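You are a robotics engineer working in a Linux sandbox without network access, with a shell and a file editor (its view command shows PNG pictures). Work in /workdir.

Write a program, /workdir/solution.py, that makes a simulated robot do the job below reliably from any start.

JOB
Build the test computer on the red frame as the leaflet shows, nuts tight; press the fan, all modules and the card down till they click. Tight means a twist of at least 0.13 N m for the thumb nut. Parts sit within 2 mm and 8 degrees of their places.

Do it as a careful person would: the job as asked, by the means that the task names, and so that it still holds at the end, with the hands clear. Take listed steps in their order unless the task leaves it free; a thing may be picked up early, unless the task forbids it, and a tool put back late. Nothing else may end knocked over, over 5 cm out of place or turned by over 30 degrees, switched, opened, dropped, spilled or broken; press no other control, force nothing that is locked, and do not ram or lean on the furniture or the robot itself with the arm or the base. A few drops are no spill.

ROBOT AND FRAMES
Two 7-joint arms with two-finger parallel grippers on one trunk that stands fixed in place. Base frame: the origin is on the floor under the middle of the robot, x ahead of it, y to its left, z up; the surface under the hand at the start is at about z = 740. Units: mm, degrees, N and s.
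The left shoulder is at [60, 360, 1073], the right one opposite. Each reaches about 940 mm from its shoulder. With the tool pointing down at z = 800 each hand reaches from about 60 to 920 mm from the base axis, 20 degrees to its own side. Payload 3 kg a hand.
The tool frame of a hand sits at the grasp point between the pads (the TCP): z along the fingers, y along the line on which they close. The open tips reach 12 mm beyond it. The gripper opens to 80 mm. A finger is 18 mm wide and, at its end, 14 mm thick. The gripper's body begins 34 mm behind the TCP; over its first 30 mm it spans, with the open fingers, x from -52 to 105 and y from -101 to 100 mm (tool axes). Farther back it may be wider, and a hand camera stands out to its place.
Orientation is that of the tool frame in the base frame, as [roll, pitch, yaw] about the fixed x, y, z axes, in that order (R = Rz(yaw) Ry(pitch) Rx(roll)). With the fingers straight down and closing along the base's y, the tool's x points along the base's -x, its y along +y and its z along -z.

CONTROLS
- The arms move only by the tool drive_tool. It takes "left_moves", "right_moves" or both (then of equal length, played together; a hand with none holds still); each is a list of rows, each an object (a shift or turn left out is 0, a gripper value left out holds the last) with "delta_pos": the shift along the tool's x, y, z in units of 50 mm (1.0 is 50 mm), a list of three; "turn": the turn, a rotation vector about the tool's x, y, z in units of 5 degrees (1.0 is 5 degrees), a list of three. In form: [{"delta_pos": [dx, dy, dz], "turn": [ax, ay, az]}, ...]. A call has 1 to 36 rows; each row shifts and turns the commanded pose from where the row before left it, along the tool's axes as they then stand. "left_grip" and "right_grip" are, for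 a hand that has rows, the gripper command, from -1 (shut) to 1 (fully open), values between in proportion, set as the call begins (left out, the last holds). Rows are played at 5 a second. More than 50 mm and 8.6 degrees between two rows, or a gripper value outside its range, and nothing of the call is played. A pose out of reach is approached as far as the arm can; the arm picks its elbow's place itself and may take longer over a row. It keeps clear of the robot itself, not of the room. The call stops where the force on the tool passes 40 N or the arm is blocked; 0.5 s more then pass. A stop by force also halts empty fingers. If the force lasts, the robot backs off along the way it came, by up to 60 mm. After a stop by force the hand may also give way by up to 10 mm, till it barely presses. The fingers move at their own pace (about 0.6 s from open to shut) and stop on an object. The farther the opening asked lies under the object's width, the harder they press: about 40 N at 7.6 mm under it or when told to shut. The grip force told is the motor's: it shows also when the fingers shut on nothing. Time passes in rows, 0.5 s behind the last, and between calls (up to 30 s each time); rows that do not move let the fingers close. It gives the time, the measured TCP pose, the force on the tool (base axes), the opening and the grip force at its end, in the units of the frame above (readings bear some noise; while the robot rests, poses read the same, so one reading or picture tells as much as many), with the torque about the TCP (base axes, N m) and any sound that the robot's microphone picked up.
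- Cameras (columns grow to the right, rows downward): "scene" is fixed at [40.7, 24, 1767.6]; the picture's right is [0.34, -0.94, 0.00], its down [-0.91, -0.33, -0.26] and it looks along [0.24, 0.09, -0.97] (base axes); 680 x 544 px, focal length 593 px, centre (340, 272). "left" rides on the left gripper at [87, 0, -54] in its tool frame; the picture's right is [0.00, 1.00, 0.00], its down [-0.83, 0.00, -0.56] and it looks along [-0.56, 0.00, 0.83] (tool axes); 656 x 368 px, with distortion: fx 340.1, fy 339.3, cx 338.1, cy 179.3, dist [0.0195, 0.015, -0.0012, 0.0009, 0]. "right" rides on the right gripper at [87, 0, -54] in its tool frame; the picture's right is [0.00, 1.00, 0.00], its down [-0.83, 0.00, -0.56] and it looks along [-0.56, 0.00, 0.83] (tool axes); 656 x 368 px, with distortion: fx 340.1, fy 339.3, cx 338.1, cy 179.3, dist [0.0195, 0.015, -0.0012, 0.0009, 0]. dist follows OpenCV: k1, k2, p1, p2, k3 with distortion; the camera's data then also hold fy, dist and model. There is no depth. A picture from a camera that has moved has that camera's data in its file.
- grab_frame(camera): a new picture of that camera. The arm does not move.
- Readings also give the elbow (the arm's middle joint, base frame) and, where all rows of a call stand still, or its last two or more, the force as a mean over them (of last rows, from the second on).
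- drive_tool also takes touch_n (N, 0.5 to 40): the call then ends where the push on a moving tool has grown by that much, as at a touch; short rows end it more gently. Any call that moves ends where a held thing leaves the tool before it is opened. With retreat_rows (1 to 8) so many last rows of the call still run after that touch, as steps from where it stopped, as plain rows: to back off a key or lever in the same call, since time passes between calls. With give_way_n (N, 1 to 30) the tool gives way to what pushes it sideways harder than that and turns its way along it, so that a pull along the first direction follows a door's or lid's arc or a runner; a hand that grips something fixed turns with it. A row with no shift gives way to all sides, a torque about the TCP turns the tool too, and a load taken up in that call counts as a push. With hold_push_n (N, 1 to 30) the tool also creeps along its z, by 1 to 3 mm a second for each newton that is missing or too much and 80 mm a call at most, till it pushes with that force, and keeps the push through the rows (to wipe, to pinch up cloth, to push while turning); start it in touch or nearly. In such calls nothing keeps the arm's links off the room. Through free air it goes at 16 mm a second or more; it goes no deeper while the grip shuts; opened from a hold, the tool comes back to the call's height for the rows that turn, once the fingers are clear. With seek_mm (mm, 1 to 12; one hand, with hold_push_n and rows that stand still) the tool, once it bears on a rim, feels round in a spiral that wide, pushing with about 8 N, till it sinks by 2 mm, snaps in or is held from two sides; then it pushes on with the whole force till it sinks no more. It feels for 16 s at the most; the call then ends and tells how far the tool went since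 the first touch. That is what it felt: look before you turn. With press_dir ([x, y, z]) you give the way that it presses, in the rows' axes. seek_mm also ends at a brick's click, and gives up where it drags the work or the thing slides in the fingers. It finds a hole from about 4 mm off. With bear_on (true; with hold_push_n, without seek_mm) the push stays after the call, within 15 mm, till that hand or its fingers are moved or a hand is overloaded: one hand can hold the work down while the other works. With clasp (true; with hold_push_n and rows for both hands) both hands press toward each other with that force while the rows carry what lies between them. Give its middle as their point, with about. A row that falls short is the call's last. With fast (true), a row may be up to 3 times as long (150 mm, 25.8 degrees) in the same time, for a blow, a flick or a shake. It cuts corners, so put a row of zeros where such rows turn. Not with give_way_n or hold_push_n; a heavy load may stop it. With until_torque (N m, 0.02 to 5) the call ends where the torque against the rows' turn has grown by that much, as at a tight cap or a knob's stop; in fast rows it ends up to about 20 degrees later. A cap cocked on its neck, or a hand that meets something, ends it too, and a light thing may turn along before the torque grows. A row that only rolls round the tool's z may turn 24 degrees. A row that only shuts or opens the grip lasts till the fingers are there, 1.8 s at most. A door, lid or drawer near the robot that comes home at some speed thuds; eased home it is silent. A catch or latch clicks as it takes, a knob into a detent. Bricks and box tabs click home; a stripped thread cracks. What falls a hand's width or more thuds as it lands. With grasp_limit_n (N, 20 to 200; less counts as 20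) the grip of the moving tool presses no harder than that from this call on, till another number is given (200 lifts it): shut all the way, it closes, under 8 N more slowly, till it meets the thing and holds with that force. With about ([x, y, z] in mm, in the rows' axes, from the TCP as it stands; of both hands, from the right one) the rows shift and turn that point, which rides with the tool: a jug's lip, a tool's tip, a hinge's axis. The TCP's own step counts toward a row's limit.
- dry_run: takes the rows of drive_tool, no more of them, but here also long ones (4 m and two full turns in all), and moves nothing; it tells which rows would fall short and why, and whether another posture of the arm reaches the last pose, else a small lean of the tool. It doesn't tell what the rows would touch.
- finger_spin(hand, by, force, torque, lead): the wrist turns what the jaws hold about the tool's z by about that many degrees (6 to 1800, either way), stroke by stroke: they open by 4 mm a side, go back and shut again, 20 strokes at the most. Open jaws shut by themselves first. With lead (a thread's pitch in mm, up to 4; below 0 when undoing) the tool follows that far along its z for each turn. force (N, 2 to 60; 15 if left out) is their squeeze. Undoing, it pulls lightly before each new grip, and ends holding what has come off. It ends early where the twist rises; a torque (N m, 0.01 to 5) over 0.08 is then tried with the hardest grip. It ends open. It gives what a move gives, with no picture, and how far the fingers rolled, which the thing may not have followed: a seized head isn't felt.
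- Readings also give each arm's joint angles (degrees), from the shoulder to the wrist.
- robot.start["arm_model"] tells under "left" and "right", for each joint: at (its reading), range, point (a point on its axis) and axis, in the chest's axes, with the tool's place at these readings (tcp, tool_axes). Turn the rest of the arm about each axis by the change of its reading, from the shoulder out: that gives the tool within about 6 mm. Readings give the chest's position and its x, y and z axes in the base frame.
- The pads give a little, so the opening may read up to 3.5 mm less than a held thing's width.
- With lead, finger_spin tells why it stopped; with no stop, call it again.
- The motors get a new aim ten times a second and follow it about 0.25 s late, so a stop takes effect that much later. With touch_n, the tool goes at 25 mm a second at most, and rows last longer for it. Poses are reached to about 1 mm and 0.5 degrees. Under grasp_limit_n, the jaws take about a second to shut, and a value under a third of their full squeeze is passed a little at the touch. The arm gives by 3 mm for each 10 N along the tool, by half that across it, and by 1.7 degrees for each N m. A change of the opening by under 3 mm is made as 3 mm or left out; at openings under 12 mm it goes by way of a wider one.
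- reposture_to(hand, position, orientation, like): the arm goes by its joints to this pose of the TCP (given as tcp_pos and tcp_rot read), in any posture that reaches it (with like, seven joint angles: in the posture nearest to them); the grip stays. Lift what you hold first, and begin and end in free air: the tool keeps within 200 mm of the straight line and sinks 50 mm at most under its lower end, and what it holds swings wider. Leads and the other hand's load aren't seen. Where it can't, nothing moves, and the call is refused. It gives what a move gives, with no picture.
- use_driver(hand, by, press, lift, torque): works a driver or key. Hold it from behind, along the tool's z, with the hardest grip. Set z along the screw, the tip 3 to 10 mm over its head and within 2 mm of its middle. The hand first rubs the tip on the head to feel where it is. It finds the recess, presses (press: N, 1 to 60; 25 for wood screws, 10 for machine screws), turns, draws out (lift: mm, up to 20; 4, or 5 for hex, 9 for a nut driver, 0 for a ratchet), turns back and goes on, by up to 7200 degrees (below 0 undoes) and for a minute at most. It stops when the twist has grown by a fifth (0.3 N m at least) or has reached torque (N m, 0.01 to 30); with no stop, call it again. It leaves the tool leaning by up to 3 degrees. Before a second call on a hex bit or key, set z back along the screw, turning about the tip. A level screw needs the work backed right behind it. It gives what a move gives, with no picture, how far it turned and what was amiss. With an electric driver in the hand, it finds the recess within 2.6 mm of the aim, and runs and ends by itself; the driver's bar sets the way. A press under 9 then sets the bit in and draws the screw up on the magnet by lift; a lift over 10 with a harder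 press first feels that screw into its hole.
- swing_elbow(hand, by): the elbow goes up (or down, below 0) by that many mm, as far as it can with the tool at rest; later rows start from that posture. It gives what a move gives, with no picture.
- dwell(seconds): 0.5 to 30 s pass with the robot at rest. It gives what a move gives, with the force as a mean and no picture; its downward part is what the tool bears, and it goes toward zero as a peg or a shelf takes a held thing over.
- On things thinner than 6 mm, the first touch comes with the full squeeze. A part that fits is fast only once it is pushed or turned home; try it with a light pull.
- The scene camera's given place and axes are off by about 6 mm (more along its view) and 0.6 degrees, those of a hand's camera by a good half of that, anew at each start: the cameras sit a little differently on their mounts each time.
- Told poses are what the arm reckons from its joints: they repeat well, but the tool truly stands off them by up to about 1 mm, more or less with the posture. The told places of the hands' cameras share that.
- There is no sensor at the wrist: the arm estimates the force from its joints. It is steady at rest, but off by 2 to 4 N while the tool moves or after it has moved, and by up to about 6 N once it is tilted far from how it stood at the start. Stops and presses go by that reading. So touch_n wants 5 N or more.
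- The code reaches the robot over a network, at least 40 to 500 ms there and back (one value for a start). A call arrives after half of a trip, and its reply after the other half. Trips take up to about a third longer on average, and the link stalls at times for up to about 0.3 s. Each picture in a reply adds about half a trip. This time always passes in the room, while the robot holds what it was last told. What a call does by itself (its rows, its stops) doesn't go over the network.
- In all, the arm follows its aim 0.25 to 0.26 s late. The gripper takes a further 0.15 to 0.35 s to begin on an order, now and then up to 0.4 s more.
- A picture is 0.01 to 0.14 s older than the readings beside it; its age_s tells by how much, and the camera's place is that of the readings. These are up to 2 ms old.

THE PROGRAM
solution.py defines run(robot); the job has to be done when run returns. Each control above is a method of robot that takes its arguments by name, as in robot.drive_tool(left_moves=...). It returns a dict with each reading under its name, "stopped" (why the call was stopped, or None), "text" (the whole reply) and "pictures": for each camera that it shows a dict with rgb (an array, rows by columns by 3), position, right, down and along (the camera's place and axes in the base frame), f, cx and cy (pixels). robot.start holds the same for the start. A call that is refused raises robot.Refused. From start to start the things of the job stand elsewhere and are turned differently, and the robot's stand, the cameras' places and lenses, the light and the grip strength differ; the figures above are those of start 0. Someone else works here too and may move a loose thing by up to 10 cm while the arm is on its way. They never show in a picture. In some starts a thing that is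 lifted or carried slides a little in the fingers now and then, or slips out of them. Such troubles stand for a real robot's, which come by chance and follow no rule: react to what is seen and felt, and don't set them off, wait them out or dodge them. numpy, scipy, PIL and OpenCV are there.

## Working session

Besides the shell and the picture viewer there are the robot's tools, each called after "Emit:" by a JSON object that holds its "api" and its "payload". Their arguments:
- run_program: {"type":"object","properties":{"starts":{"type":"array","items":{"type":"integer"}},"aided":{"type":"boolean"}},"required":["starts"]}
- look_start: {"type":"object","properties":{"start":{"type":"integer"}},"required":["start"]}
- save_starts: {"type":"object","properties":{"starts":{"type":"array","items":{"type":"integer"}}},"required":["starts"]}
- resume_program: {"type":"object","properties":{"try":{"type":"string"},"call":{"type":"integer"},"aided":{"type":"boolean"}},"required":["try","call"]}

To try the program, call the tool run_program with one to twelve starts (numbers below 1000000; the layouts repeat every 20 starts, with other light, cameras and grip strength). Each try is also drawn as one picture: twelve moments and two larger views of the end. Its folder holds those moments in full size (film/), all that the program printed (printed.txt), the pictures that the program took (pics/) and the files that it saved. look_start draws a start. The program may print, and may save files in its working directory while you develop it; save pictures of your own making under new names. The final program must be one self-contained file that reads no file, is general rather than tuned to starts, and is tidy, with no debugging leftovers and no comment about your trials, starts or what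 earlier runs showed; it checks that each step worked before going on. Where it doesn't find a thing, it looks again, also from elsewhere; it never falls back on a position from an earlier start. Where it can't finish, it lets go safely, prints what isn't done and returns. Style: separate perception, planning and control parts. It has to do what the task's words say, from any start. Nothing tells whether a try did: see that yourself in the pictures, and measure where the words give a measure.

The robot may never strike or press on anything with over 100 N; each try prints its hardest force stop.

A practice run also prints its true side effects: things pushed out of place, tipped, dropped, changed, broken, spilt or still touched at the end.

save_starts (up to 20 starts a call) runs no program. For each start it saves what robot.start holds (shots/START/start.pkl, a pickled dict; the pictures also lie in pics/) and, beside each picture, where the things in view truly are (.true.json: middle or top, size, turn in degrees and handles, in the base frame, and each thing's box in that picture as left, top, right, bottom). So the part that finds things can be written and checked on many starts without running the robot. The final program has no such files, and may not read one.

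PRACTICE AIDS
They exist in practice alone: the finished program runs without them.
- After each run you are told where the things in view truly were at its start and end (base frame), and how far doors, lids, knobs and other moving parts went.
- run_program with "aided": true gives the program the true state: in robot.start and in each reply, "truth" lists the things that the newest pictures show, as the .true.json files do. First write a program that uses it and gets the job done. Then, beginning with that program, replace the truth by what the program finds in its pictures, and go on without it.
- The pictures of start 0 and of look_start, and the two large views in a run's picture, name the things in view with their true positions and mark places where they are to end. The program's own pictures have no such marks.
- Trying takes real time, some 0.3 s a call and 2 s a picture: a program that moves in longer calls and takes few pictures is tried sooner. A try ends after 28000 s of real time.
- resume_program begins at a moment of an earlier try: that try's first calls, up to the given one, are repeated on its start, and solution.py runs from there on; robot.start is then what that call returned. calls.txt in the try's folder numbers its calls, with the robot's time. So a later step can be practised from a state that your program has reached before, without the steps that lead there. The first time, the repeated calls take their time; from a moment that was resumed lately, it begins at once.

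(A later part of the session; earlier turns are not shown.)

Emit:
{"api": "run_program", "payload": {"starts": [100,101,102,103,104,105,106,107,108,109,110,111], "aided": true}}

```text
start 100: the program ran to its end; ended at 68 s after 21 calls; force stops 0; side effects: none; picture: runs/029_start100/film.png
truly, at the start (base frame, mm): nylon spacer middle [277.0, 190.0, 754.0], turned -158.0 degrees; nylon spacer middle [220.0, 426.0, 746.0], turned -26.0 degrees; nylon spacer middle [230.0, 196.0, 746.0], turned 102.0 degrees; nylon spacer middle [331.0, 3.0, 754.0], turned 88.0 degrees; blue main board middle [443.0, 469.0, 772.0], turned 82.0 degrees; processor middle [291.0, 460.0, 757.0], turned -85.0 degrees; alloy heat sink middle [281.0, 353.0, 763.0], turned -19.0 degrees; test drive middle [466.0, -132.0, 783.0], turned -90.0 degrees; clock cell middle [416.0, -175.0, 758.0], turned 0.0 degrees; thumb nut middle [243.0, 474.0, 755.0], turned 38.0 degrees; thumb nut middle [242.0, -154.0, 755.0], turned 40.0 degrees; thumb nut middle [305.0, 79.0, 755.0], turned 171.0 degrees; thumb nut middle [225.0, -4.0, 747.0], turned -32.0 degrees; cooler fan middle [351.0, -208.0, 754.0], turned 4.0 degrees; green memory module middle [461.0, -30.0, 764.0], turned 0.0 degrees; green memory module middle [461.0, -76.0, 764.0], turned 0.0 degrees
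truly, at the end (base frame, mm): nylon spacer middle [277.0, 190.0, 754.0], turned -158.0 degrees; nylon spacer middle [220.0, 426.0, 746.0], turned -26.0 degrees; nylon spacer middle [230.0, 196.0, 746.0], turned 102.0 degrees; nylon spacer middle [331.0, 3.0, 754.0], turned 88.0 degrees; blue main board middle [443.0, 469.0, 772.0], turned 82.0 degrees; processor middle [291.0, 460.0, 757.0], turned -85.0 degrees; alloy heat sink middle [281.0, 353.0, 763.0], turned -19.0 degrees; test drive middle [466.0, -132.0, 783.0], turned -90.0 degrees; clock cell middle [416.0, -175.0, 758.0], turned 0.0 degrees; thumb nut middle [243.0, 474.0, 755.0], turned 38.0 degrees; thumb nut middle [242.0, -154.0, 755.0], turned 40.0 degrees; thumb nut middle [305.0, 79.0, 755.0], turned 171.0 degrees; thumb nut middle [225.0, -4.0, 747.0], turned -32.0 degrees; cooler fan middle [351.0, -208.0, 754.0], turned 4.0 degrees; green memory module middle [461.0, -30.0, 764.0], turned 0.0 degrees; green memory module middle [461.0, -76.0, 764.0], turned 0.0 degrees

start 101: the program ran to its end; ended at 62 s after 21 calls; force stops 0; side effects: none; picture: runs/029_start101/film.png
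truly, at the start (base frame, mm): nylon spacer middle [394.0, 246.0, 754.0], turned -163.0 degrees; nylon spacer middle [372.0, 93.0, 746.0], turned -54.0 degrees; nylon spacer middle [449.0, -282.0, 754.0], turned 64.0 degrees; nylon spacer middle [459.0, 179.0, 754.0], turned -111.0 degrees; blue main board middle [661.0, 294.0, 768.0], turned 105.0 degrees; processor middle [441.0, 260.0, 757.0], turned -85.0 degrees; alloy heat sink middle [375.0, 175.0, 762.0], turned 49.0 degrees; test drive middle [616.0, -332.0, 783.0], turned -90.0 degrees; clock cell middle [566.0, -375.0, 758.0], turned 0.0 degrees; thumb nut middle [711.0, 6.0, 747.0], turned -82.0 degrees; thumb nut middle [414.0, -390.0, 755.0], turned 141.0 degrees; thumb nut middle [410.0, -348.0, 755.0], turned 36.0 degrees; thumb nut middle [370.0, -7.0, 749.0], turned 85.0 degrees; cooler fan middle [471.0, -366.0, 755.0], turned -86.0 degrees; green memory module middle [611.0, -230.0, 764.0], turned 0.0 degrees; green memory module middle [611.0, -276.0, 764.0], turned 0.0 degrees
truly, at the end (base frame, mm): nylon spacer middle [394.0, 246.0, 754.0], turned -163.0 degrees; nylon spacer middle [449.0, -282.0, 754.0], turned 64.0 degrees; nylon spacer middle [459.0, 179.0, 754.0], turned -111.0 degrees; blue main board middle [661.0, 294.0, 768.0], turned 105.0 degrees; processor middle [441.0, 260.0, 757.0], turned -85.0 degrees; alloy heat sink middle [375.0, 175.0, 762.0], turned 49.0 degrees; test drive middle [616.0, -332.0, 783.0], turned -90.0 degrees; clock cell middle [566.0, -375.0, 758.0], turned 0.0 degrees; thumb nut middle [711.0, 6.0, 747.0], turned -82.0 degrees; thumb nut middle [414.0, -390.0, 755.0], turned 141.0 degrees; thumb nut middle [410.0, -348.0, 755.0], turned 36.0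 degrees; cooler fan middle [471.0, -366.0, 755.0], turned -86.0 degrees; green memory module middle [611.0, -230.0, 764.0], turned 0.0 degrees; green memory module middle [611.0, -276.0, 764.0], turned 0.0 degrees; power module middle [423.0, -288.0, 768.0], turned -90.0 degrees; network card middle [364.0, -194.0, 746.0], turned 82.0 degrees

start 102: the program ran to its end; ended at 60 s after 21 calls; force stops 0; side effects: none; picture: runs/029_start102/film.png
truly, at the start (base frame, mm): nylon spacer middle [394.0, 205.0, 754.0], turned 81.0 degrees; nylon spacer middle [294.0, -103.0, 754.0], turned -37.0 degrees; nylon spacer middle [295.0, 268.0, 754.0], turned 69.0 degrees; nylon spacer middle [610.0, -4.0, 746.0], turned -109.0 degrees; blue main board middle [588.0, 384.0, 766.0], turned 0.0 degrees; processor middle [341.0, 360.0, 757.0], turned -85.0 degrees; alloy heat sink middle [346.0, 272.0, 763.0], turned -93.0 degrees; test drive middle [516.0, -232.0, 783.0], turned -90.0 degrees; clock cell middle [466.0, -275.0, 758.0], turned 0.0 degrees; thumb nut middle [272.0, -160.0, 749.0], turned -91.0 degrees; thumb nut middle [354.0, 181.0, 755.0], turned -28.0 degrees; thumb nut middle [471.0, -313.0, 747.0], turned 83.0 degrees; thumb nut middle [328.0, 26.0, 755.0], turned 53.0 degrees; cooler fan middle [400.0, -279.0, 755.0], turned 19.0 degrees; green memory module middle [511.0, -130.0, 764.0], turned 0.0 degrees; green memory module middle [511.0, -176.0, 764.0], turned 0.0 degrees
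truly, at the end (base frame, mm): nylon spacer middle [394.0, 205.0, 754.0], turned 81.0 degrees; nylon spacer middle [294.0, -103.0, 754.0], turned -37.0 degrees; nylon spacer middle [295.0, 268.0, 754.0], turned 69.0 degrees; nylon spacer middle [610.0, -4.0, 746.0], turned -109.0 degrees; blue main board middle [588.0, 384.0, 766.0], turned 0.0 degrees; processor middle [341.0, 360.0, 757.0], turned -85.0 degrees; alloy heat sink middle [346.0, 272.0, 763.0], turned -93.0 degrees; test drive middle [516.0, -232.0, 783.0], turned -90.0 degrees; clock cell middle [466.0, -275.0, 758.0], turned 0.0 degrees; thumb nut middle [272.0, -160.0, 749.0], turned -91.0 degrees; thumb nut middle [354.0, 181.0, 755.0], turned -28.0 degrees; thumb nut middle [471.0, -313.0, 747.0], turned 83.0 degrees; thumb nut middle [328.0, 26.0, 755.0], turned 53.0 degrees; cooler fan middle [400.0, -279.0, 755.0], turned 19.0 degrees; green memory module middle [511.0, -130.0, 764.0], turned 0.0 degrees; green memory module middle [511.0, -176.0, 764.0], turned 0.0 degrees

start 103: the program ran to its end; ended at 64 s after 21 calls; force stops 0; side effects: none; picture: runs/029_start103/film.png
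truly, at the start (base frame, mm): nylon spacer middle [220.0, 68.0, 746.0], turned 138.0 degrees; nylon spacer middle [221.0, 123.0, 746.0], turned 34.0 degrees; nylon spacer middle [306.0, -51.0, 754.0], turned -63.0 degrees; nylon spacer middle [300.0, 284.0, 754.0], turned -137.0 degrees; blue main board middle [410.0, 450.0, 766.0], turned 31.0 degrees; processor middle [291.0, 410.0, 757.0], turned -85.0 degrees; alloy heat sink middle [231.0, 320.0, 763.0], turned -177.0 degrees; test drive middle [466.0, -182.0, 783.0], turned -90.0 degrees; clock cell middle [416.0, -225.0, 758.0], turned 0.0 degrees; thumb nut middle [335.0, 280.0, 755.0], turned 51.0 degrees; thumb nut middle [293.0, 215.0, 755.0], turned 44.0 degrees; cooler fan middle [342.0, -230.0, 755.0], turned -105.0 degrees; green memory module middle [461.0, -80.0, 764.0], turned 0.0 degrees; green memory module middle [461.0, -126.0, 764.0], turned 0.0 degrees; power module middle [273.0, -138.0, 768.0], turned -90.0 degrees; network card middle [236.0, -159.0, 749.0], turned -91.0 degrees
truly, at the end (base frame, mm): nylon spacer middle [220.0, 68.0, 746.0], turned 138.0 degrees; nylon spacer middle [221.0, 123.0, 746.0], turned 34.0 degrees; nylon spacer middle [306.0, -51.0, 754.0], turned -63.0 degrees; nylon spacer middle [300.0, 284.0, 754.0], turned -137.0 degrees; blue main board middle [410.0, 450.0, 766.0], turned 31.0 degrees; processor middle [291.0, 410.0, 757.0], turned -85.0 degrees; alloy heat sink middle [231.0, 320.0, 763.0], turned -177.0 degrees; test drive middle [466.0, -182.0, 783.0], turned -90.0 degrees; clock cell middle [416.0, -225.0, 758.0], turned 0.0 degrees; thumb nut middle [335.0, 280.0, 755.0], turned 51.0 degrees; thumb nut middle [293.0, 215.0, 755.0], turned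 44.0 degrees; thumb nut middle [426.0, -262.0, 747.0], turned 70.0 degrees; cooler fan middle [342.0, -230.0, 755.0], turned -105.0 degrees; green memory module middle [461.0, -80.0, 764.0], turned 0.0 degrees; green memory module middle [461.0, -126.0, 764.0], turned 0.0 degrees; power module middle [273.0, -138.0, 768.0], turned -90.0 degrees

start 104: the program ran to its end; ended at 71 s after 21 calls; force stops 0; side effects: none; picture: runs/029_start104/film.png
truly, at the start (base frame, mm): nylon spacer middle [447.0, 410.0, 754.0], turned 28.0 degrees; nylon spacer middle [459.0, 128.0, 754.0], turned -168.0 degrees; nylon spacer middle [430.0, 157.0, 754.0], turned -119.0 degrees; nylon spacer middle [693.0, 283.0, 754.0], turned -137.0 degrees; blue main board middle [696.0, 480.0, 765.0], turned 89.0 degrees; processor middle [441.0, 460.0, 757.0], turned -85.0 degrees; alloy heat sink middle [375.0, 374.0, 762.0], turned -23.0 degrees; test drive middle [616.0, -132.0, 783.0], turned -90.0 degrees; clock cell middle [566.0, -175.0, 758.0], turned 0.0 degrees; thumb nut middle [583.0, 382.0, 757.0], turned 26.0 degrees; thumb nut middle [448.0, 37.0, 755.0], turned 167.0 degrees; thumb nut middle [708.0, 55.0, 747.0], turned -75.0 degrees; thumb nut middle [373.0, 90.0, 747.0], turned 67.0 degrees; cooler fan middle [512.0, -214.0, 753.0], turned 14.0 degrees; green memory module middle [611.0, -30.0, 764.0], turned 0.0 degrees; green memory module middle [611.0, -76.0, 764.0], turned 0.0 degrees
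truly, at the end (base frame, mm): nylon spacer middle [447.0, 410.0, 754.0], turned 28.0 degrees; nylon spacer middle [459.0, 128.0, 754.0], turned -168.0 degrees; nylon spacer middle [430.0, 157.0, 754.0], turned -119.0 degrees; nylon spacer middle [693.0, 283.0, 754.0], turned -137.0 degrees; blue main board middle [696.0, 480.0, 765.0], turned 89.0 degrees; processor middle [441.0, 460.0, 757.0], turned -85.0 degrees; alloy heat sink middle [375.0, 374.0, 762.0], turned -23.0 degrees; test drive middle [616.0, -132.0, 783.0], turned -90.0 degrees; clock cell middle [566.0, -175.0, 758.0], turned 0.0 degrees; thumb nut middle [583.0, 382.0, 757.0], turned 26.0 degrees; thumb nut middle [448.0, 37.0, 755.0], turned 167.0 degrees; thumb nut middle [708.0, 55.0, 747.0], turned -75.0 degrees; thumb nut middle [373.0, 90.0, 747.0], turned 67.0 degrees; cooler fan middle [512.0, -214.0, 753.0], turned 14.0 degrees; green memory module middle [611.0, -30.0, 764.0], turned 0.0 degrees; green memory module middle [611.0, -76.0, 764.0], turned 0.0 degrees

start 105: the program ran to its end; ended at 60 s after 21 calls; force stops 0; side effects: none; picture: runs/029_start105/film.png
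truly, at the start (base frame, mm): nylon spacer middle [399.0, 122.0, 754.0], turned -44.0 degrees; nylon spacer middle [338.0, 243.0, 754.0], turned 6.0 degrees; nylon spacer middle [353.0, 191.0, 754.0], turned -54.0 degrees; nylon spacer middle [339.0, -88.0, 754.0], turned 141.0 degrees; blue main board middle [483.0, 388.0, 772.0], turned -14.0 degrees; processor middle [391.0, 410.0, 758.0], turned -85.0 degrees; alloy heat sink middle [325.0, 81.0, 762.0], turned 28.0 degrees; test drive middle [566.0, -182.0, 783.0], turned -90.0 degrees; clock cell middle [516.0, -225.0, 758.0], turned 0.0 degrees; thumb nut middle [352.0, -212.0, 755.0], turned 94.0 degrees; thumb nut middle [398.0, -26.0, 755.0], turned 109.0 degrees; thumb nut middle [486.0, -161.0, 755.0], turned 164.0 degrees; thumb nut middle [323.0, -245.0, 749.0], turned -94.0 degrees; cooler fan middle [406.0, -214.0, 755.0], turned 97.0 degrees; green memory module middle [561.0, -80.0, 764.0], turned 0.0 degrees; green memory module middle [561.0, -126.0, 764.0], turned 0.0 degrees
truly, at the end (base frame, mm): nylon spacer middle [399.0, 122.0, 754.0], turned -44.0 degrees; nylon spacer middle [339.0, -88.0, 754.0], turned 141.0 degrees; blue main board middle [483.0, 388.0, 772.0], turned -14.0 degrees; processor middle [391.0, 410.0, 758.0], turned -85.0 degrees; alloy heat sink middle [325.0, 81.0, 762.0], turned 28.0 degrees; test drive middle [566.0, -182.0, 783.0], turned -90.0 degrees; clock cell middle [516.0, -225.0, 758.0], turned 0.0 degrees; thumb nut middle [352.0, -212.0, 755.0], turned 94.0 degrees; thumb nut middle [398.0, -26.0, 755.0], turned 109.0 degrees; thumb nut middle [486.0, -161.0, 755.0], turned 164.0 degrees; thumb nut middle [323.0, -245.0, 749.0], turned -94.0 degrees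; cooler fan middle [406.0, -214.0, 755.0], turned 97.0 degrees; green memory module middle [561.0, -80.0, 764.0], turned 0.0 degrees; green memory module middle [561.0, -126.0, 764.0], turned 0.0 degrees; power module middle [373.0, -138.0, 768.0], turned -90.0 degrees; network card middle [659.0, -140.0, 748.0], turned -113.0 degrees

start 106: the program ran to its end; ended at 62 s after 21 calls; force stops 0; side effects: none; picture: runs/029_start106/film.png
truly, at the start (base frame, mm): nylon spacer middle [422.0, 153.0, 754.0], turned 46.0 degrees; nylon spacer middle [450.0, 384.0, 746.0], turned -5.0 degrees; nylon spacer middle [322.0, 217.0, 746.0], turned -70.0 degrees; nylon spacer middle [401.0, -111.0, 754.0], turned 40.0 degrees; blue main board middle [549.0, 252.0, 770.0], turned -90.0 degrees; processor middle [391.0, 310.0, 757.0], turned -85.0 degrees; alloy heat sink middle [355.0, 85.0, 763.0], turned 25.0 degrees; test drive middle [566.0, -282.0, 783.0], turned -90.0 degrees; clock cell middle [516.0, -325.0, 758.0], turned 0.0 degrees; thumb nut middle [322.0, -294.0, 749.0], turned -103.0 degrees; thumb nut middle [323.0, -48.0, 747.0], turned -51.0 degrees; thumb nut middle [381.0, 168.0, 755.0], turned 143.0 degrees; thumb nut middle [352.0, -135.0, 755.0], turned -147.0 degrees; cooler fan middle [637.0, -345.0, 757.0], turned -5.0 degrees; green memory module middle [561.0, -180.0, 764.0], turned 0.0 degrees; green memory module middle [561.0, -226.0, 764.0], turned 0.0 degrees
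truly, at the end (base frame, mm): nylon spacer middle [422.0, 153.0, 754.0], turned 46.0 degrees; nylon spacer middle [450.0, 384.0, 746.0], turned -5.0 degrees; nylon spacer middle [322.0, 217.0, 746.0], turned -70.0 degrees; nylon spacer middle [401.0, -111.0, 754.0], turned 40.0 degrees; blue main board middle [549.0, 252.0, 770.0], turned -90.0 degrees; processor middle [391.0, 310.0, 757.0], turned -85.0 degrees; alloy heat sink middle [355.0, 85.0, 763.0], turned 25.0 degrees; test drive middle [566.0, -282.0, 783.0], turned -90.0 degrees; clock cell middle [516.0, -325.0, 758.0], turned 0.0 degrees; thumb nut middle [322.0, -294.0, 749.0], turned -103.0 degrees; thumb nut middle [323.0, -48.0, 747.0], turned -51.0 degrees; thumb nut middle [381.0, 168.0, 755.0], turned 143.0 degrees; thumb nut middle [352.0, -135.0, 755.0], turned -147.0 degrees; cooler fan middle [637.0, -345.0, 757.0], turned -5.0 degrees; green memory module middle [561.0, -180.0, 764.0], turned 0.0 degrees; green memory module middle [561.0, -226.0, 764.0], turned 0.0 degrees

start 107: the program ran to its end; ended at 65 s after 21 calls; force stops 0; side effects: none; picture: runs/029_start107/film.png
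truly, at the start (base frame, mm): nylon spacer middle [340.0, -105.0, 754.0], turned 21.0 degrees; nylon spacer middle [261.0, -132.0, 754.0], turned 140.0 degrees; nylon spacer middle [222.0, -123.0, 746.0], turned 2.0 degrees; nylon spacer middle [268.0, 163.0, 754.0], turned -91.0 degrees; blue main board middle [425.0, 366.0, 769.0], turned -93.0 degrees; processor middle [291.0, 360.0, 757.0], turned -85.0 degrees; alloy heat sink middle [283.0, 245.0, 763.0], turned 2.0 degrees; test drive middle [466.0, -232.0, 783.0], turned -90.0 degrees; thumb nut middle [566.0, -20.0, 749.0], turned 102.0 degrees; thumb nut middle [224.0, 32.0, 747.0], turned -38.0 degrees; thumb nut middle [248.0, -257.0, 755.0], turned -95.0 degrees; thumb nut middle [561.0, -313.0, 747.0], turned 158.0 degrees; cooler fan middle [321.0, -266.0, 755.0], turned -86.0 degrees; green memory module middle [461.0, -130.0, 764.0], turned 0.0 degrees; green memory module middle [461.0, -176.0, 764.0], turned 0.0 degrees; power module middle [273.0, -188.0, 768.0], turned -90.0 degrees
truly, at the end (base frame, mm): nylon spacer middle [340.0, -105.0, 754.0], turned 21.0 degrees; nylon spacer middle [222.0, -123.0, 746.0], turned 2.0 degrees; nylon spacer middle [268.0, 163.0, 754.0], turned -91.0 degrees; blue main board middle [425.0, 366.0, 769.0], turned -93.0 degrees; processor middle [291.0, 360.0, 757.0], turned -85.0 degrees; alloy heat sink middle [283.0, 245.0, 763.0], turned 2.0 degrees; test drive middle [466.0, -232.0, 783.0], turned -90.0 degrees; clock cell middle [416.0, -275.0, 758.0], turned 0.0 degrees; thumb nut middle [566.0, -20.0, 749.0], turned 102.0 degrees; thumb nut middle [224.0, 32.0, 747.0], turned -38.0 degrees; thumb nut middle [561.0, -313.0, 747.0], turned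 158.0 degrees; cooler fan middle [321.0, -266.0, 755.0], turned -86.0 degrees; green memory module middle [461.0, -130.0, 764.0], turned 0.0 degrees; green memory module middle [461.0, -176.0, 764.0], turned 0.0 degrees; network card middle [267.0, -24.0, 753.0], turned 68.0 degrees; yellow duster middle [435.0, -514.0, 762.0], its own corners [[488.0, -458.0, 741.0], [533.0, -544.0, 743.0], [403.0, -482.0, 792.0], [383.0, -439.0, 741.0]], 20% lying open

start 108: the program ran to its end; ended at 61 s after 21 calls; force stops 0; side effects: none; picture: runs/029_start108/film.png
truly, at the start (base frame, mm): nylon spacer middle [280.0, 4.0, 746.0], turned -22.0 degrees; nylon spacer middle [361.0, -29.0, 754.0], turned 167.0 degrees; nylon spacer middle [395.0, 209.0, 754.0], turned -156.0 degrees; nylon spacer middle [287.0, 247.0, 754.0], turned 68.0 degrees; blue main board middle [513.0, 275.0, 770.0], turned 176.0 degrees; processor middle [341.0, 310.0, 757.0], turned -85.0 degrees; alloy heat sink middle [346.0, 222.0, 763.0], turned -93.0 degrees; test drive middle [516.0, -282.0, 783.0], turned -90.0 degrees; clock cell middle [466.0, -325.0, 758.0], turned 0.0 degrees; thumb nut middle [354.0, 21.0, 755.0], turned -157.0 degrees; thumb nut middle [273.0, 67.0, 749.0], turned 94.0 degrees; thumb nut middle [289.0, -348.0, 755.0], turned -16.0 degrees; thumb nut middle [465.0, -371.0, 749.0], turned 7.0 degrees; cooler fan middle [371.0, -316.0, 755.0], turned -86.0 degrees; green memory module middle [511.0, -180.0, 764.0], turned 0.0 degrees; green memory module middle [511.0, -226.0, 764.0], turned 0.0 degrees
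truly, at the end (base frame, mm): nylon spacer middle [280.0, 4.0, 746.0], turned -22.0 degrees; nylon spacer middle [361.0, -29.0, 754.0], turned 167.0 degrees; nylon spacer middle [395.0, 209.0, 754.0], turned -156.0 degrees; nylon spacer middle [287.0, 247.0, 754.0], turned 68.0 degrees; blue main board middle [513.0, 275.0, 770.0], turned 176.0 degrees; processor middle [341.0, 310.0, 757.0], turned -85.0 degrees; alloy heat sink middle [346.0, 222.0, 763.0], turned -93.0 degrees; test drive middle [516.0, -282.0, 783.0], turned -90.0 degrees; clock cell middle [466.0, -325.0, 758.0], turned 0.0 degrees; thumb nut middle [354.0, 21.0, 755.0], turned -157.0 degrees; thumb nut middle [273.0, 67.0, 749.0], turned 94.0 degrees; thumb nut middle [289.0, -348.0, 755.0], turned -16.0 degrees; thumb nut middle [465.0, -371.0, 749.0], turned 7.0 degrees; cooler fan middle [371.0, -316.0, 755.0], turned -86.0 degrees; green memory module middle [511.0, -180.0, 764.0], turned 0.0 degrees; green memory module middle [511.0, -226.0, 764.0], turned 0.0 degrees

start 109: the program ran to its end; ended at 68 s after 21 calls; force stops 0; side effects: none; picture: runs/029_start109/film.png
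truly, at the start (base frame, mm): nylon spacer middle [488.0, 124.0, 754.0], turned 25.0 degrees; nylon spacer middle [503.0, 179.0, 754.0], turned -178.0 degrees; nylon spacer middle [421.0, -20.0, 746.0], turned 38.0 degrees; nylon spacer middle [428.0, 66.0, 746.0], turned 126.0 degrees; blue main board middle [705.0, 448.0, 765.0], turned 94.0 degrees; processor middle [491.0, 410.0, 757.0], turned -85.0 degrees; alloy heat sink middle [565.0, 411.0, 763.0], turned -104.0 degrees; test drive middle [666.0, -182.0, 783.0], turned -90.0 degrees; clock cell middle [616.0, -225.0, 758.0], turned 0.0 degrees; thumb nut middle [421.0, 174.0, 749.0], turned -134.0 degrees; thumb nut middle [535.0, 255.0, 755.0], turned -24.0 degrees; thumb nut middle [493.0, 252.0, 755.0], turned 62.0 degrees; thumb nut middle [505.0, -241.0, 755.0], turned -83.0 degrees; cooler fan middle [429.0, -250.0, 754.0], turned -13.0 degrees; green memory module middle [661.0, -80.0, 764.0], turned 0.0 degrees; green memory module middle [661.0, -126.0, 764.0], turned 0.0 degrees
truly, at the end (base frame, mm): nylon spacer middle [488.0, 124.0, 754.0], turned 25.0 degrees; nylon spacer middle [503.0, 179.0, 754.0], turned -178.0 degrees; nylon spacer middle [421.0, -20.0, 746.0], turned 38.0 degrees; nylon spacer middle [428.0, 66.0, 746.0], turned 126.0 degrees; blue main board middle [705.0, 448.0, 765.0], turned 94.0 degrees; processor middle [491.0, 410.0, 757.0], turned -85.0 degrees; alloy heat sink middle [565.0, 411.0, 763.0], turned -104.0 degrees; test drive middle [666.0, -182.0, 783.0], turned -90.0 degrees; clock cell middle [616.0, -225.0, 758.0], turned 0.0 degrees; thumb nut middle [421.0, 174.0, 749.0], turned -134.0 degrees; thumb nut middle [535.0, 255.0, 755.0], turned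 -24.0 degrees; thumb nut middle [493.0, 252.0, 755.0], turned 62.0 degrees; thumb nut middle [505.0, -241.0, 755.0], turned -83.0 degrees; cooler fan middle [429.0, -250.0, 754.0], turned -13.0 degrees; green memory module middle [661.0, -80.0, 764.0], turned 0.0 degrees; power module middle [473.0, -138.0, 768.0], turned -90.0 degrees

start 110: the program ran to its end; ended at 60 s after 21 calls; force stops 0; side effects: none; picture: runs/029_start110/film.png
truly, at the start (base frame, mm): nylon spacer middle [360.0, -84.0, 754.0], turned 140.0 degrees; nylon spacer middle [274.0, -83.0, 746.0], turned 43.0 degrees; nylon spacer middle [298.0, -21.0, 754.0], turned -115.0 degrees; nylon spacer middle [270.0, 111.0, 746.0], turned 19.0 degrees; blue main board middle [498.0, 304.0, 770.0], turned 93.0 degrees; processor middle [341.0, 310.0, 757.0], turned -85.0 degrees; alloy heat sink middle [346.0, 222.0, 763.0], turned -93.0 degrees; test drive middle [516.0, -282.0, 783.0], turned -90.0 degrees; clock cell middle [466.0, -325.0, 758.0], turned 0.0 degrees; thumb nut middle [274.0, -135.0, 747.0], turned 92.0 degrees; thumb nut middle [291.0, 257.0, 755.0], turned 77.0 degrees; thumb nut middle [368.0, -215.0, 755.0], turned -74.0 degrees; thumb nut middle [328.0, 93.0, 755.0], turned 60.0 degrees; cooler fan middle [337.0, -364.0, 753.0], turned -15.0 degrees; green memory module middle [511.0, -180.0, 764.0], turned 0.0 degrees; green memory module middle [511.0, -226.0, 764.0], turned 0.0 degrees
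truly, at the end (base frame, mm): nylon spacer middle [360.0, -84.0, 754.0], turned 140.0 degrees; nylon spacer middle [274.0, -83.0, 746.0], turned 43.0 degrees; nylon spacer middle [298.0, -21.0, 754.0], turned -115.0 degrees; nylon spacer middle [270.0, 111.0, 746.0], turned 19.0 degrees; blue main board middle [498.0, 304.0, 770.0], turned 93.0 degrees; processor middle [341.0, 310.0, 757.0], turned -85.0 degrees; alloy heat sink middle [346.0, 222.0, 763.0], turned -93.0 degrees; test drive middle [516.0, -282.0, 783.0], turned -90.0 degrees; clock cell middle [466.0, -325.0, 758.0], turned 0.0 degrees; thumb nut middle [274.0, -135.0, 747.0], turned 92.0 degrees; thumb nut middle [291.0, 257.0, 755.0], turned 77.0 degrees; thumb nut middle [368.0, -215.0, 755.0], turned -74.0 degrees; thumb nut middle [328.0, 93.0, 755.0], turned 60.0 degrees; cooler fan middle [337.0, -364.0, 753.0], turned -15.0 degrees; green memory module middle [511.0, -226.0, 764.0], turned 0.0 degrees; power module middle [323.0, -238.0, 768.0], turned -90.0 degrees

start 111: the program ran to its end; ended at 69 s after 21 calls; force stops 0; side effects: none; picture: runs/029_start111/film.png
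truly, at the start (base frame, mm): nylon spacer middle [354.0, 184.0, 754.0], turned -78.0 degrees; nylon spacer middle [448.0, 304.0, 754.0], turned 39.0 degrees; nylon spacer middle [482.0, 303.0, 754.0], turned -16.0 degrees; nylon spacer middle [287.0, -23.0, 754.0], turned 52.0 degrees; blue main board middle [494.0, 444.0, 770.0], turned -178.0 degrees; processor middle [341.0, 460.0, 757.0], turned -85.0 degrees; alloy heat sink middle [295.0, 103.0, 763.0], turned -140.0 degrees; test drive middle [516.0, -132.0, 783.0], turned -90.0 degrees; clock cell middle [466.0, -175.0, 758.0], turned 0.0 degrees; thumb nut middle [268.0, -210.0, 749.0], turned -57.0 degrees; thumb nut middle [409.0, -115.0, 755.0], turned -177.0 degrees; thumb nut middle [296.0, 16.0, 755.0], turned -173.0 degrees; thumb nut middle [402.0, -2.0, 755.0], turned 159.0 degrees; cooler fan middle [352.0, -214.0, 753.0], turned -71.0 degrees; green memory module middle [511.0, -30.0, 764.0], turned 0.0 degrees; green memory module middle [511.0, -76.0, 764.0], turned 0.0 degrees
truly, at the end (base frame, mm): nylon spacer middle [354.0, 184.0, 754.0], turned -78.0 degrees; nylon spacer middle [448.0, 304.0, 754.0], turned 39.0 degrees; nylon spacer middle [482.0, 303.0, 754.0], turned -16.0 degrees; nylon spacer middle [287.0, -23.0, 754.0], turned 52.0 degrees; blue main board middle [494.0, 444.0, 770.0], turned -178.0 degrees; processor middle [341.0, 460.0, 757.0], turned -85.0 degrees; alloy heat sink middle [295.0, 103.0, 763.0], turned -140.0 degrees; test drive middle [516.0, -132.0, 783.0], turned -90.0 degrees; clock cell middle [466.0, -175.0, 758.0], turned 0.0 degrees; thumb nut middle [268.0, -210.0, 749.0], turned -57.0 degrees; thumb nut middle [409.0, -115.0, 755.0], turned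 -177.0 degrees; thumb nut middle [296.0, 16.0, 755.0], turned -173.0 degrees; thumb nut middle [402.0, -2.0, 755.0], turned 159.0 degrees; cooler fan middle [352.0, -214.0, 753.0], turned -71.0 degrees; green memory module middle [511.0, -30.0, 764.0], turned 0.0 degrees; green memory module middle [511.0, -76.0, 764.0], turned 0.0 degrees
```

Emit:
{"api": "run_program", "payload": {"starts": [112,113,114,115,116,117,118,119], "aided": true}}

```text
start 112: the program ran to its end; ended at 58 s after 21 calls; force stops 0; side effects: none; picture: runs/030_start112/film.png
truly, at the start (base frame, mm): nylon spacer middle [303.0, -155.0, 754.0], turned -7.0 degrees; nylon spacer middle [542.0, 28.0, 754.0], turned 2.0 degrees; nylon spacer middle [222.0, 173.0, 746.0], turned 175.0 degrees; nylon spacer middle [434.0, 96.0, 754.0], turned 31.0 degrees; blue main board middle [487.0, 246.0, 770.0], turned 2.0 degrees; processor middle [291.0, 260.0, 757.0], turned -85.0 degrees; alloy heat sink middle [310.0, 188.0, 763.0], turned -7.0 degrees; test drive middle [466.0, -332.0, 783.0], turned -90.0 degrees; clock cell middle [416.0, -375.0, 758.0], turned 0.0 degrees; thumb nut middle [288.0, -189.0, 755.0], turned -163.0 degrees; thumb nut middle [366.0, -290.0, 755.0], turned -178.0 degrees; thumb nut middle [305.0, 86.0, 755.0], turned 148.0 degrees; thumb nut middle [340.0, -202.0, 755.0], turned 116.0 degrees; cooler fan middle [349.0, -349.0, 755.0], turned 169.0 degrees; green memory module middle [461.0, -230.0, 764.0], turned 0.0 degrees; green memory module middle [461.0, -276.0, 764.0], turned 0.0 degrees
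truly, at the end (base frame, mm): nylon spacer middle [303.0, -155.0, 754.0], turned -7.0 degrees; nylon spacer middle [542.0, 28.0, 754.0], turned 2.0 degrees; nylon spacer middle [222.0, 173.0, 746.0], turned 175.0 degrees; nylon spacer middle [434.0, 96.0, 754.0], turned 31.0 degrees; blue main board middle [487.0, 246.0, 770.0], turned 2.0 degrees; processor middle [291.0, 260.0, 757.0], turned -85.0 degrees; alloy heat sink middle [310.0, 188.0, 763.0], turned -7.0 degrees; test drive middle [466.0, -332.0, 783.0], turned -90.0 degrees; clock cell middle [416.0, -375.0, 758.0], turned 0.0 degrees; thumb nut middle [288.0, -189.0, 755.0], turned -163.0 degrees; thumb nut middle [366.0, -290.0, 755.0], turned -178.0 degrees; thumb nut middle [305.0, 86.0, 755.0], turned 148.0 degrees; thumb nut middle [340.0, -202.0, 755.0], turned 116.0 degrees; cooler fan middle [349.0, -349.0, 755.0], turned 169.0 degrees; green memory module middle [461.0, -230.0, 764.0], turned 0.0 degrees; green memory module middle [461.0, -276.0, 764.0], turned 0.0 degrees

start 113: the program ran to its end; ended at 54 s after 21 calls; force stops 0; side effects: none; picture: runs/030_start113/film.png
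truly, at the start (base frame, mm): nylon spacer middle [299.0, -31.0, 754.0], turned -9.0 degrees; nylon spacer middle [544.0, 193.0, 754.0], turned -14.0 degrees; nylon spacer middle [361.0, 21.0, 754.0], turned 123.0 degrees; nylon spacer middle [394.0, 96.0, 754.0], turned -96.0 degrees; blue main board middle [453.0, 340.0, 763.0], turned 84.0 degrees; processor middle [341.0, 260.0, 757.0], turned -85.0 degrees; alloy heat sink middle [306.0, 191.0, 763.0], turned 14.0 degrees; test drive middle [516.0, -332.0, 783.0], turned -90.0 degrees; clock cell middle [466.0, -375.0, 758.0], turned 0.0 degrees; thumb nut middle [291.0, 253.0, 755.0], turned 53.0 degrees; thumb nut middle [293.0, -92.0, 755.0], turned -136.0 degrees; thumb nut middle [421.0, -229.0, 755.0], turned -174.0 degrees; thumb nut middle [339.0, 93.0, 755.0], turned 129.0 degrees; cooler fan middle [404.0, -387.0, 755.0], turned -86.0 degrees; green memory module middle [511.0, -230.0, 764.0], turned 0.0 degrees; green memory module middle [511.0, -276.0, 764.0], turned 0.0 degrees
truly, at the end (base frame, mm): nylon spacer middle [299.0, -31.0, 754.0], turned -9.0 degrees; nylon spacer middle [544.0, 193.0, 754.0], turned -14.0 degrees; nylon spacer middle [361.0, 21.0, 754.0], turned 123.0 degrees; nylon spacer middle [394.0, 96.0, 754.0], turned -96.0 degrees; blue main board middle [453.0, 340.0, 763.0], turned 84.0 degrees; processor middle [341.0, 260.0, 757.0], turned -85.0 degrees; alloy heat sink middle [306.0, 191.0, 763.0], turned 14.0 degrees; test drive middle [516.0, -332.0, 783.0], turned -90.0 degrees; clock cell middle [466.0, -375.0, 758.0], turned 0.0 degrees; thumb nut middle [291.0, 253.0, 755.0], turned 53.0 degrees; thumb nut middle [293.0, -92.0, 755.0], turned -136.0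 degrees; thumb nut middle [421.0, -229.0, 755.0], turned -174.0 degrees; thumb nut middle [339.0, 93.0, 755.0], turned 129.0 degrees; cooler fan middle [404.0, -387.0, 755.0], turned -86.0 degrees; green memory module middle [511.0, -230.0, 764.0], turned 0.0 degrees; green memory module middle [511.0, -276.0, 764.0], turned 0.0 degrees

start 114: the program ran to its end; ended at 61 s after 21 calls; force stops 0; side effects: none; picture: runs/030_start114/film.png
truly, at the start (base frame, mm): nylon spacer middle [354.0, 19.0, 754.0], turned -148.0 degrees; nylon spacer middle [611.0, 75.0, 746.0], turned -175.0 degrees; nylon spacer middle [357.0, -136.0, 754.0], turned -179.0 degrees; nylon spacer middle [350.0, 86.0, 754.0], turned -84.0 degrees; blue main board middle [515.0, 339.0, 770.0], turned 2.0 degrees; processor middle [341.0, 410.0, 757.0], turned -85.0 degrees; alloy heat sink middle [346.0, 322.0, 763.0], turned -93.0 degrees; test drive middle [516.0, -182.0, 783.0], turned -90.0 degrees; clock cell middle [466.0, -225.0, 758.0], turned 0.0 degrees; thumb nut middle [273.0, 37.0, 749.0], turned 92.0 degrees; thumb nut middle [271.0, 179.0, 749.0], turned 94.0 degrees; thumb nut middle [272.0, -262.0, 747.0], turned 81.0 degrees; thumb nut middle [331.0, 224.0, 755.0], turned -83.0 degrees; cooler fan middle [371.0, -216.0, 755.0], turned -86.0 degrees; green memory module middle [511.0, -80.0, 764.0], turned 0.0 degrees; green memory module middle [511.0, -126.0, 764.0], turned 0.0 degrees
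truly, at the end (base frame, mm): nylon spacer middle [354.0, 19.0, 754.0], turned -148.0 degrees; nylon spacer middle [611.0, 75.0, 746.0], turned -175.0 degrees; nylon spacer middle [357.0, -136.0, 754.0], turned -179.0 degrees; nylon spacer middle [350.0, 86.0, 754.0], turned -84.0 degrees; blue main board middle [515.0, 339.0, 770.0], turned 2.0 degrees; processor middle [341.0, 410.0, 757.0], turned -85.0 degrees; alloy heat sink middle [346.0, 322.0, 763.0], turned -93.0 degrees; test drive middle [516.0, -182.0, 783.0], turned -90.0 degrees; clock cell middle [466.0, -225.0, 758.0], turned 0.0 degrees; thumb nut middle [273.0, 37.0, 749.0], turned 92.0 degrees; thumb nut middle [271.0, 179.0, 749.0], turned 94.0 degrees; thumb nut middle [272.0, -262.0, 747.0], turned 81.0 degrees; thumb nut middle [331.0, 224.0, 755.0], turned -83.0 degrees; cooler fan middle [371.0, -216.0, 755.0], turned -86.0 degrees; green memory module middle [511.0, -80.0, 764.0], turned 0.0 degrees; green memory module middle [511.0, -126.0, 764.0], turned 0.0 degrees

start 115: the program ran to its end; ended at 64 s after 21 calls; force stops 0; side effects: none; picture: runs/030_start115/film.png
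truly, at the start (base frame, mm): nylon spacer middle [251.0, 31.0, 754.0], turned -163.0 degrees; nylon spacer middle [573.0, 131.0, 746.0], turned 30.0 degrees; nylon spacer middle [311.0, 101.0, 754.0], turned -114.0 degrees; nylon spacer middle [242.0, 392.0, 754.0], turned 137.0 degrees; blue main board middle [501.0, 437.0, 769.0], turned -170.0 degrees; processor middle [291.0, 410.0, 757.0], turned -85.0 degrees; alloy heat sink middle [281.0, 305.0, 763.0], turned -102.0 degrees; test drive middle [466.0, -182.0, 783.0], turned -90.0 degrees; clock cell middle [416.0, -225.0, 758.0], turned 0.0 degrees; thumb nut middle [217.0, -171.0, 747.0], turned 105.0 degrees; thumb nut middle [392.0, -156.0, 755.0], turned -88.0 degrees; thumb nut middle [222.0, -240.0, 747.0], turned -111.0 degrees; thumb nut middle [245.0, -70.0, 755.0], turned 146.0 degrees; cooler fan middle [333.0, -214.0, 755.0], turned 61.0 degrees; green memory module middle [461.0, -80.0, 764.0], turned 0.0 degrees; green memory module middle [461.0, -126.0, 764.0], turned 0.0 degrees
truly, at the end (base frame, mm): nylon spacer middle [251.0, 31.0, 754.0], turned -163.0 degrees; nylon spacer middle [573.0, 131.0, 746.0], turned 30.0 degrees; nylon spacer middle [311.0, 101.0, 754.0], turned -114.0 degrees; nylon spacer middle [242.0, 392.0, 754.0], turned 137.0 degrees; blue main board middle [501.0, 437.0, 769.0], turned -170.0 degrees; processor middle [291.0, 410.0, 757.0], turned -85.0 degrees; alloy heat sink middle [281.0, 305.0, 763.0], turned -102.0 degrees; test drive middle [466.0, -182.0, 783.0], turned -90.0 degrees; clock cell middle [416.0, -225.0, 758.0], turned 0.0 degrees; thumb nut middle [217.0, -171.0, 747.0], turned 105.0 degrees; thumb nut middle [392.0, -156.0, 755.0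], turned -88.0 degrees; thumb nut middle [222.0, -240.0, 747.0], turned -111.0 degrees; thumb nut middle [245.0, -70.0, 755.0], turned 146.0 degrees; cooler fan middle [333.0, -214.0, 755.0], turned 61.0 degrees; green memory module middle [461.0, -80.0, 764.0], turned 0.0 degrees; green memory module middle [461.0, -126.0, 764.0], turned 0.0 degrees

start 116: the program ran to its end; ended at 63 s after 22 calls; force stops 0; side effects: none; picture: runs/030_start116/film.png
truly, at the start (base frame, mm): nylon spacer middle [521.0, 289.0, 754.0], turned 115.0 degrees; nylon spacer middle [226.0, 272.0, 746.0], turned 18.0 degrees; nylon spacer middle [325.0, -50.0, 754.0], turned -125.0 degrees; nylon spacer middle [504.0, 256.0, 754.0], turned 105.0 degrees; blue main board middle [485.0, 402.0, 770.0], turned -4.0 degrees; processor middle [291.0, 410.0, 757.0], turned -85.0 degrees; alloy heat sink middle [296.0, 322.0, 763.0], turned -93.0 degrees; test drive middle [466.0, -182.0, 783.0], turned -90.0 degrees; clock cell middle [416.0, -225.0, 758.0], turned 0.0 degrees; thumb nut middle [223.0, 222.0, 749.0], turned 81.0 degrees; thumb nut middle [221.0, 153.0, 747.0], turned 174.0 degrees; thumb nut middle [286.0, 169.0, 755.0], turned 118.0 degrees; thumb nut middle [215.0, -173.0, 749.0], turned 107.0 degrees; cooler fan middle [337.0, -248.0, 755.0], turned 113.0 degrees; green memory module middle [461.0, -80.0, 764.0], turned 0.0 degrees; green memory module middle [461.0, -126.0, 764.0], turned 0.0 degrees
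truly, at the end (base frame, mm): nylon spacer middle [521.0, 289.0, 754.0], turned 115.0 degrees; nylon spacer middle [226.0, 272.0, 746.0], turned 18.0 degrees; nylon spacer middle [325.0, -50.0, 754.0], turned -125.0 degrees; nylon spacer middle [504.0, 256.0, 754.0], turned 105.0 degrees; blue main board middle [485.0, 402.0, 770.0], turned -4.0 degrees; processor middle [291.0, 410.0, 757.0], turned -85.0 degrees; alloy heat sink middle [296.0, 322.0, 763.0], turned -93.0 degrees; test drive middle [466.0, -182.0, 783.0], turned -90.0 degrees; clock cell middle [416.0, -225.0, 758.0], turned 0.0 degrees; thumb nut middle [223.0, 222.0, 749.0], turned 81.0 degrees; thumb nut middle [221.0, 153.0, 747.0], turned 174.0 degrees; thumb nut middle [286.0, 169.0, 755.0], turned 118.0 degrees; thumb nut middle [215.0, -173.0, 749.0], turned 107.0 degrees; cooler fan middle [337.0, -248.0, 755.0], turned 113.0 degrees; green memory module middle [461.0, -80.0, 764.0], turned 0.0 degrees; green memory module middle [461.0, -126.0, 764.0], turned 0.0 degrees

start 117: the program ran to its end; ended at 62 s after 21 calls; force stops 0; side effects: none; picture: runs/030_start117/film.png
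truly, at the start (base frame, mm): nylon spacer middle [355.0, 412.0, 746.0], turned 43.0 degrees; nylon spacer middle [336.0, 230.0, 754.0], turned 112.0 degrees; nylon spacer middle [327.0, -215.0, 754.0], turned 41.0 degrees; nylon spacer middle [542.0, 11.0, 754.0], turned 146.0 degrees; blue main board middle [449.0, 302.0, 770.0], turned -90.0 degrees; processor middle [291.0, 360.0, 757.0], turned -85.0 degrees; alloy heat sink middle [264.0, 260.0, 763.0], turned -81.0 degrees; test drive middle [466.0, -232.0, 783.0], turned -90.0 degrees; clock cell middle [416.0, -275.0, 758.0], turned 0.0 degrees; thumb nut middle [223.0, -9.0, 747.0], turned -118.0 degrees; thumb nut middle [320.0, -126.0, 755.0], turned -23.0 degrees; thumb nut middle [560.0, -156.0, 747.0], turned 178.0 degrees; thumb nut middle [263.0, 84.0, 755.0], turned -151.0 degrees; cooler fan middle [275.0, -316.0, 753.0], turned 144.0 degrees; green memory module middle [461.0, -130.0, 764.0], turned 0.0 degrees; green memory module middle [461.0, -176.0, 764.0], turned 0.0 degrees
truly, at the end (base frame, mm): nylon spacer middle [355.0, 412.0, 746.0], turned 43.0 degrees; nylon spacer middle [336.0, 230.0, 754.0], turned 112.0 degrees; nylon spacer middle [327.0, -215.0, 754.0], turned 41.0 degrees; nylon spacer middle [542.0, 11.0, 754.0], turned 146.0 degrees; blue main board middle [449.0, 302.0, 770.0], turned -90.0 degrees; processor middle [291.0, 360.0, 757.0], turned -85.0 degrees; alloy heat sink middle [264.0, 260.0, 763.0], turned -81.0 degrees; test drive middle [466.0, -232.0, 783.0], turned -90.0 degrees; clock cell middle [416.0, -275.0, 758.0], turned 0.0 degrees; thumb nut middle [223.0, -9.0, 747.0], turned -118.0 degrees; thumb nut middle [320.0, -126.0, 755.0], turned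 -23.0 degrees; thumb nut middle [560.0, -156.0, 747.0], turned 178.0 degrees; thumb nut middle [263.0, 84.0, 755.0], turned -151.0 degrees; cooler fan middle [275.0, -316.0, 753.0], turned 144.0 degrees; green memory module middle [461.0, -130.0, 764.0], turned 0.0 degrees; green memory module middle [461.0, -176.0, 764.0], turned 0.0 degrees

start 118: the program ran to its end; ended at 64 s after 21 calls; force stops 0; side effects: none; picture: runs/030_start118/film.png
truly, at the start (base frame, mm): nylon spacer middle [420.0, 109.0, 754.0], turned -70.0 degrees; nylon spacer middle [485.0, 250.0, 754.0], turned -156.0 degrees; nylon spacer middle [552.0, 262.0, 754.0], turned 166.0 degrees; nylon spacer middle [374.0, 3.0, 746.0], turned 167.0 degrees; blue main board middle [606.0, 418.0, 772.0], turned 98.0 degrees; processor middle [441.0, 410.0, 757.0], turned -85.0 degrees; alloy heat sink middle [396.0, 332.0, 763.0], turned -162.0 degrees; test drive middle [616.0, -182.0, 783.0], turned -90.0 degrees; clock cell middle [566.0, -225.0, 758.0], turned 0.0 degrees; thumb nut middle [439.0, -80.0, 755.0], turned -131.0 degrees; thumb nut middle [494.0, -51.0, 755.0], turned -67.0 degrees; thumb nut middle [405.0, -208.0, 755.0], turned -98.0 degrees; thumb nut middle [371.0, -52.0, 747.0], turned -131.0 degrees; cooler fan middle [469.0, -240.0, 755.0], turned 26.0 degrees; green memory module middle [611.0, -80.0, 764.0], turned 0.0 degrees; green memory module middle [611.0, -126.0, 764.0], turned 0.0 degrees
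truly, at the end (base frame, mm): nylon spacer middle [420.0, 109.0, 754.0], turned -70.0 degrees; nylon spacer middle [485.0, 250.0, 754.0], turned -156.0 degrees; nylon spacer middle [552.0, 262.0, 754.0], turned 166.0 degrees; nylon spacer middle [374.0, 3.0, 746.0], turned 167.0 degrees; blue main board middle [606.0, 418.0, 772.0], turned 98.0 degrees; processor middle [441.0, 410.0, 757.0], turned -85.0 degrees; alloy heat sink middle [396.0, 332.0, 763.0], turned -162.0 degrees; test drive middle [616.0, -182.0, 783.0], turned -90.0 degrees; clock cell middle [566.0, -225.0, 758.0], turned 0.0 degrees; thumb nut middle [439.0, -80.0, 755.0], turned -131.0 degrees; thumb nut middle [494.0, -51.0, 755.0], turned -67.0 degrees; thumb nut middle [405.0, -208.0, 755.0], turned -98.0 degrees; thumb nut middle [371.0, -52.0, 747.0], turned -131.0 degrees; cooler fan middle [469.0, -240.0, 755.0], turned 26.0 degrees; green memory module middle [611.0, -80.0, 764.0], turned 0.0 degrees; green memory module middle [611.0, -126.0, 764.0], turned 0.0 degrees

start 119: the program ran to its end; ended at 63 s after 21 calls; force stops 0; side effects: none; picture: runs/030_start119/film.png
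truly, at the start (base frame, mm): nylon spacer middle [337.0, -48.0, 754.0], turned -41.0 degrees; nylon spacer middle [397.0, 311.0, 746.0], turned -15.0 degrees; nylon spacer middle [275.0, -21.0, 746.0], turned -126.0 degrees; nylon spacer middle [409.0, -224.0, 754.0], turned 170.0 degrees; blue main board middle [499.0, 202.0, 770.0], turned -90.0 degrees; processor middle [341.0, 260.0, 757.0], turned -85.0 degrees; alloy heat sink middle [317.0, 183.0, 763.0], turned 148.0 degrees; test drive middle [516.0, -332.0, 783.0], turned -90.0 degrees; clock cell middle [466.0, -375.0, 758.0], turned 0.0 degrees; thumb nut middle [271.0, 53.0, 747.0], turned -8.0 degrees; thumb nut middle [321.0, 82.0, 755.0], turned -123.0 degrees; thumb nut middle [317.0, -10.0, 755.0], turned 86.0 degrees; thumb nut middle [353.0, -13.0, 755.0], turned -6.0 degrees; cooler fan middle [375.0, -408.0, 754.0], turned 174.0 degrees; green memory module middle [511.0, -230.0, 764.0], turned 0.0 degrees; green memory module middle [511.0, -276.0, 764.0], turned 0.0 degrees
truly, at the end (base frame, mm): nylon spacer middle [337.0, -48.0, 754.0], turned -41.0 degrees; nylon spacer middle [397.0, 311.0, 746.0], turned -15.0 degrees; nylon spacer middle [275.0, -21.0, 746.0], turned -126.0 degrees; nylon spacer middle [409.0, -224.0, 754.0], turned 170.0 degrees; blue main board middle [499.0, 202.0, 770.0], turned -90.0 degrees; processor middle [341.0, 260.0, 757.0], turned -85.0 degrees; alloy heat sink middle [317.0, 183.0, 763.0], turned 148.0 degrees; test drive middle [516.0, -332.0, 783.0], turned -90.0 degrees; clock cell middle [466.0, -375.0, 758.0], turned 0.0 degrees; thumb nut middle [271.0, 53.0, 747.0], turned -8.0 degrees; thumb nut middle [321.0, 82.0, 755.0], turned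 -123.0 degrees; thumb nut middle [317.0, -10.0, 755.0], turned 86.0 degrees; thumb nut middle [353.0, -13.0, 755.0], turned -6.0 degrees; cooler fan middle [375.0, -408.0, 754.0], turned 174.0 degrees; green memory module middle [511.0, -230.0, 764.0], turned 0.0 degrees; green memory module middle [511.0, -276.0, 764.0], turned 0.0 degrees
```

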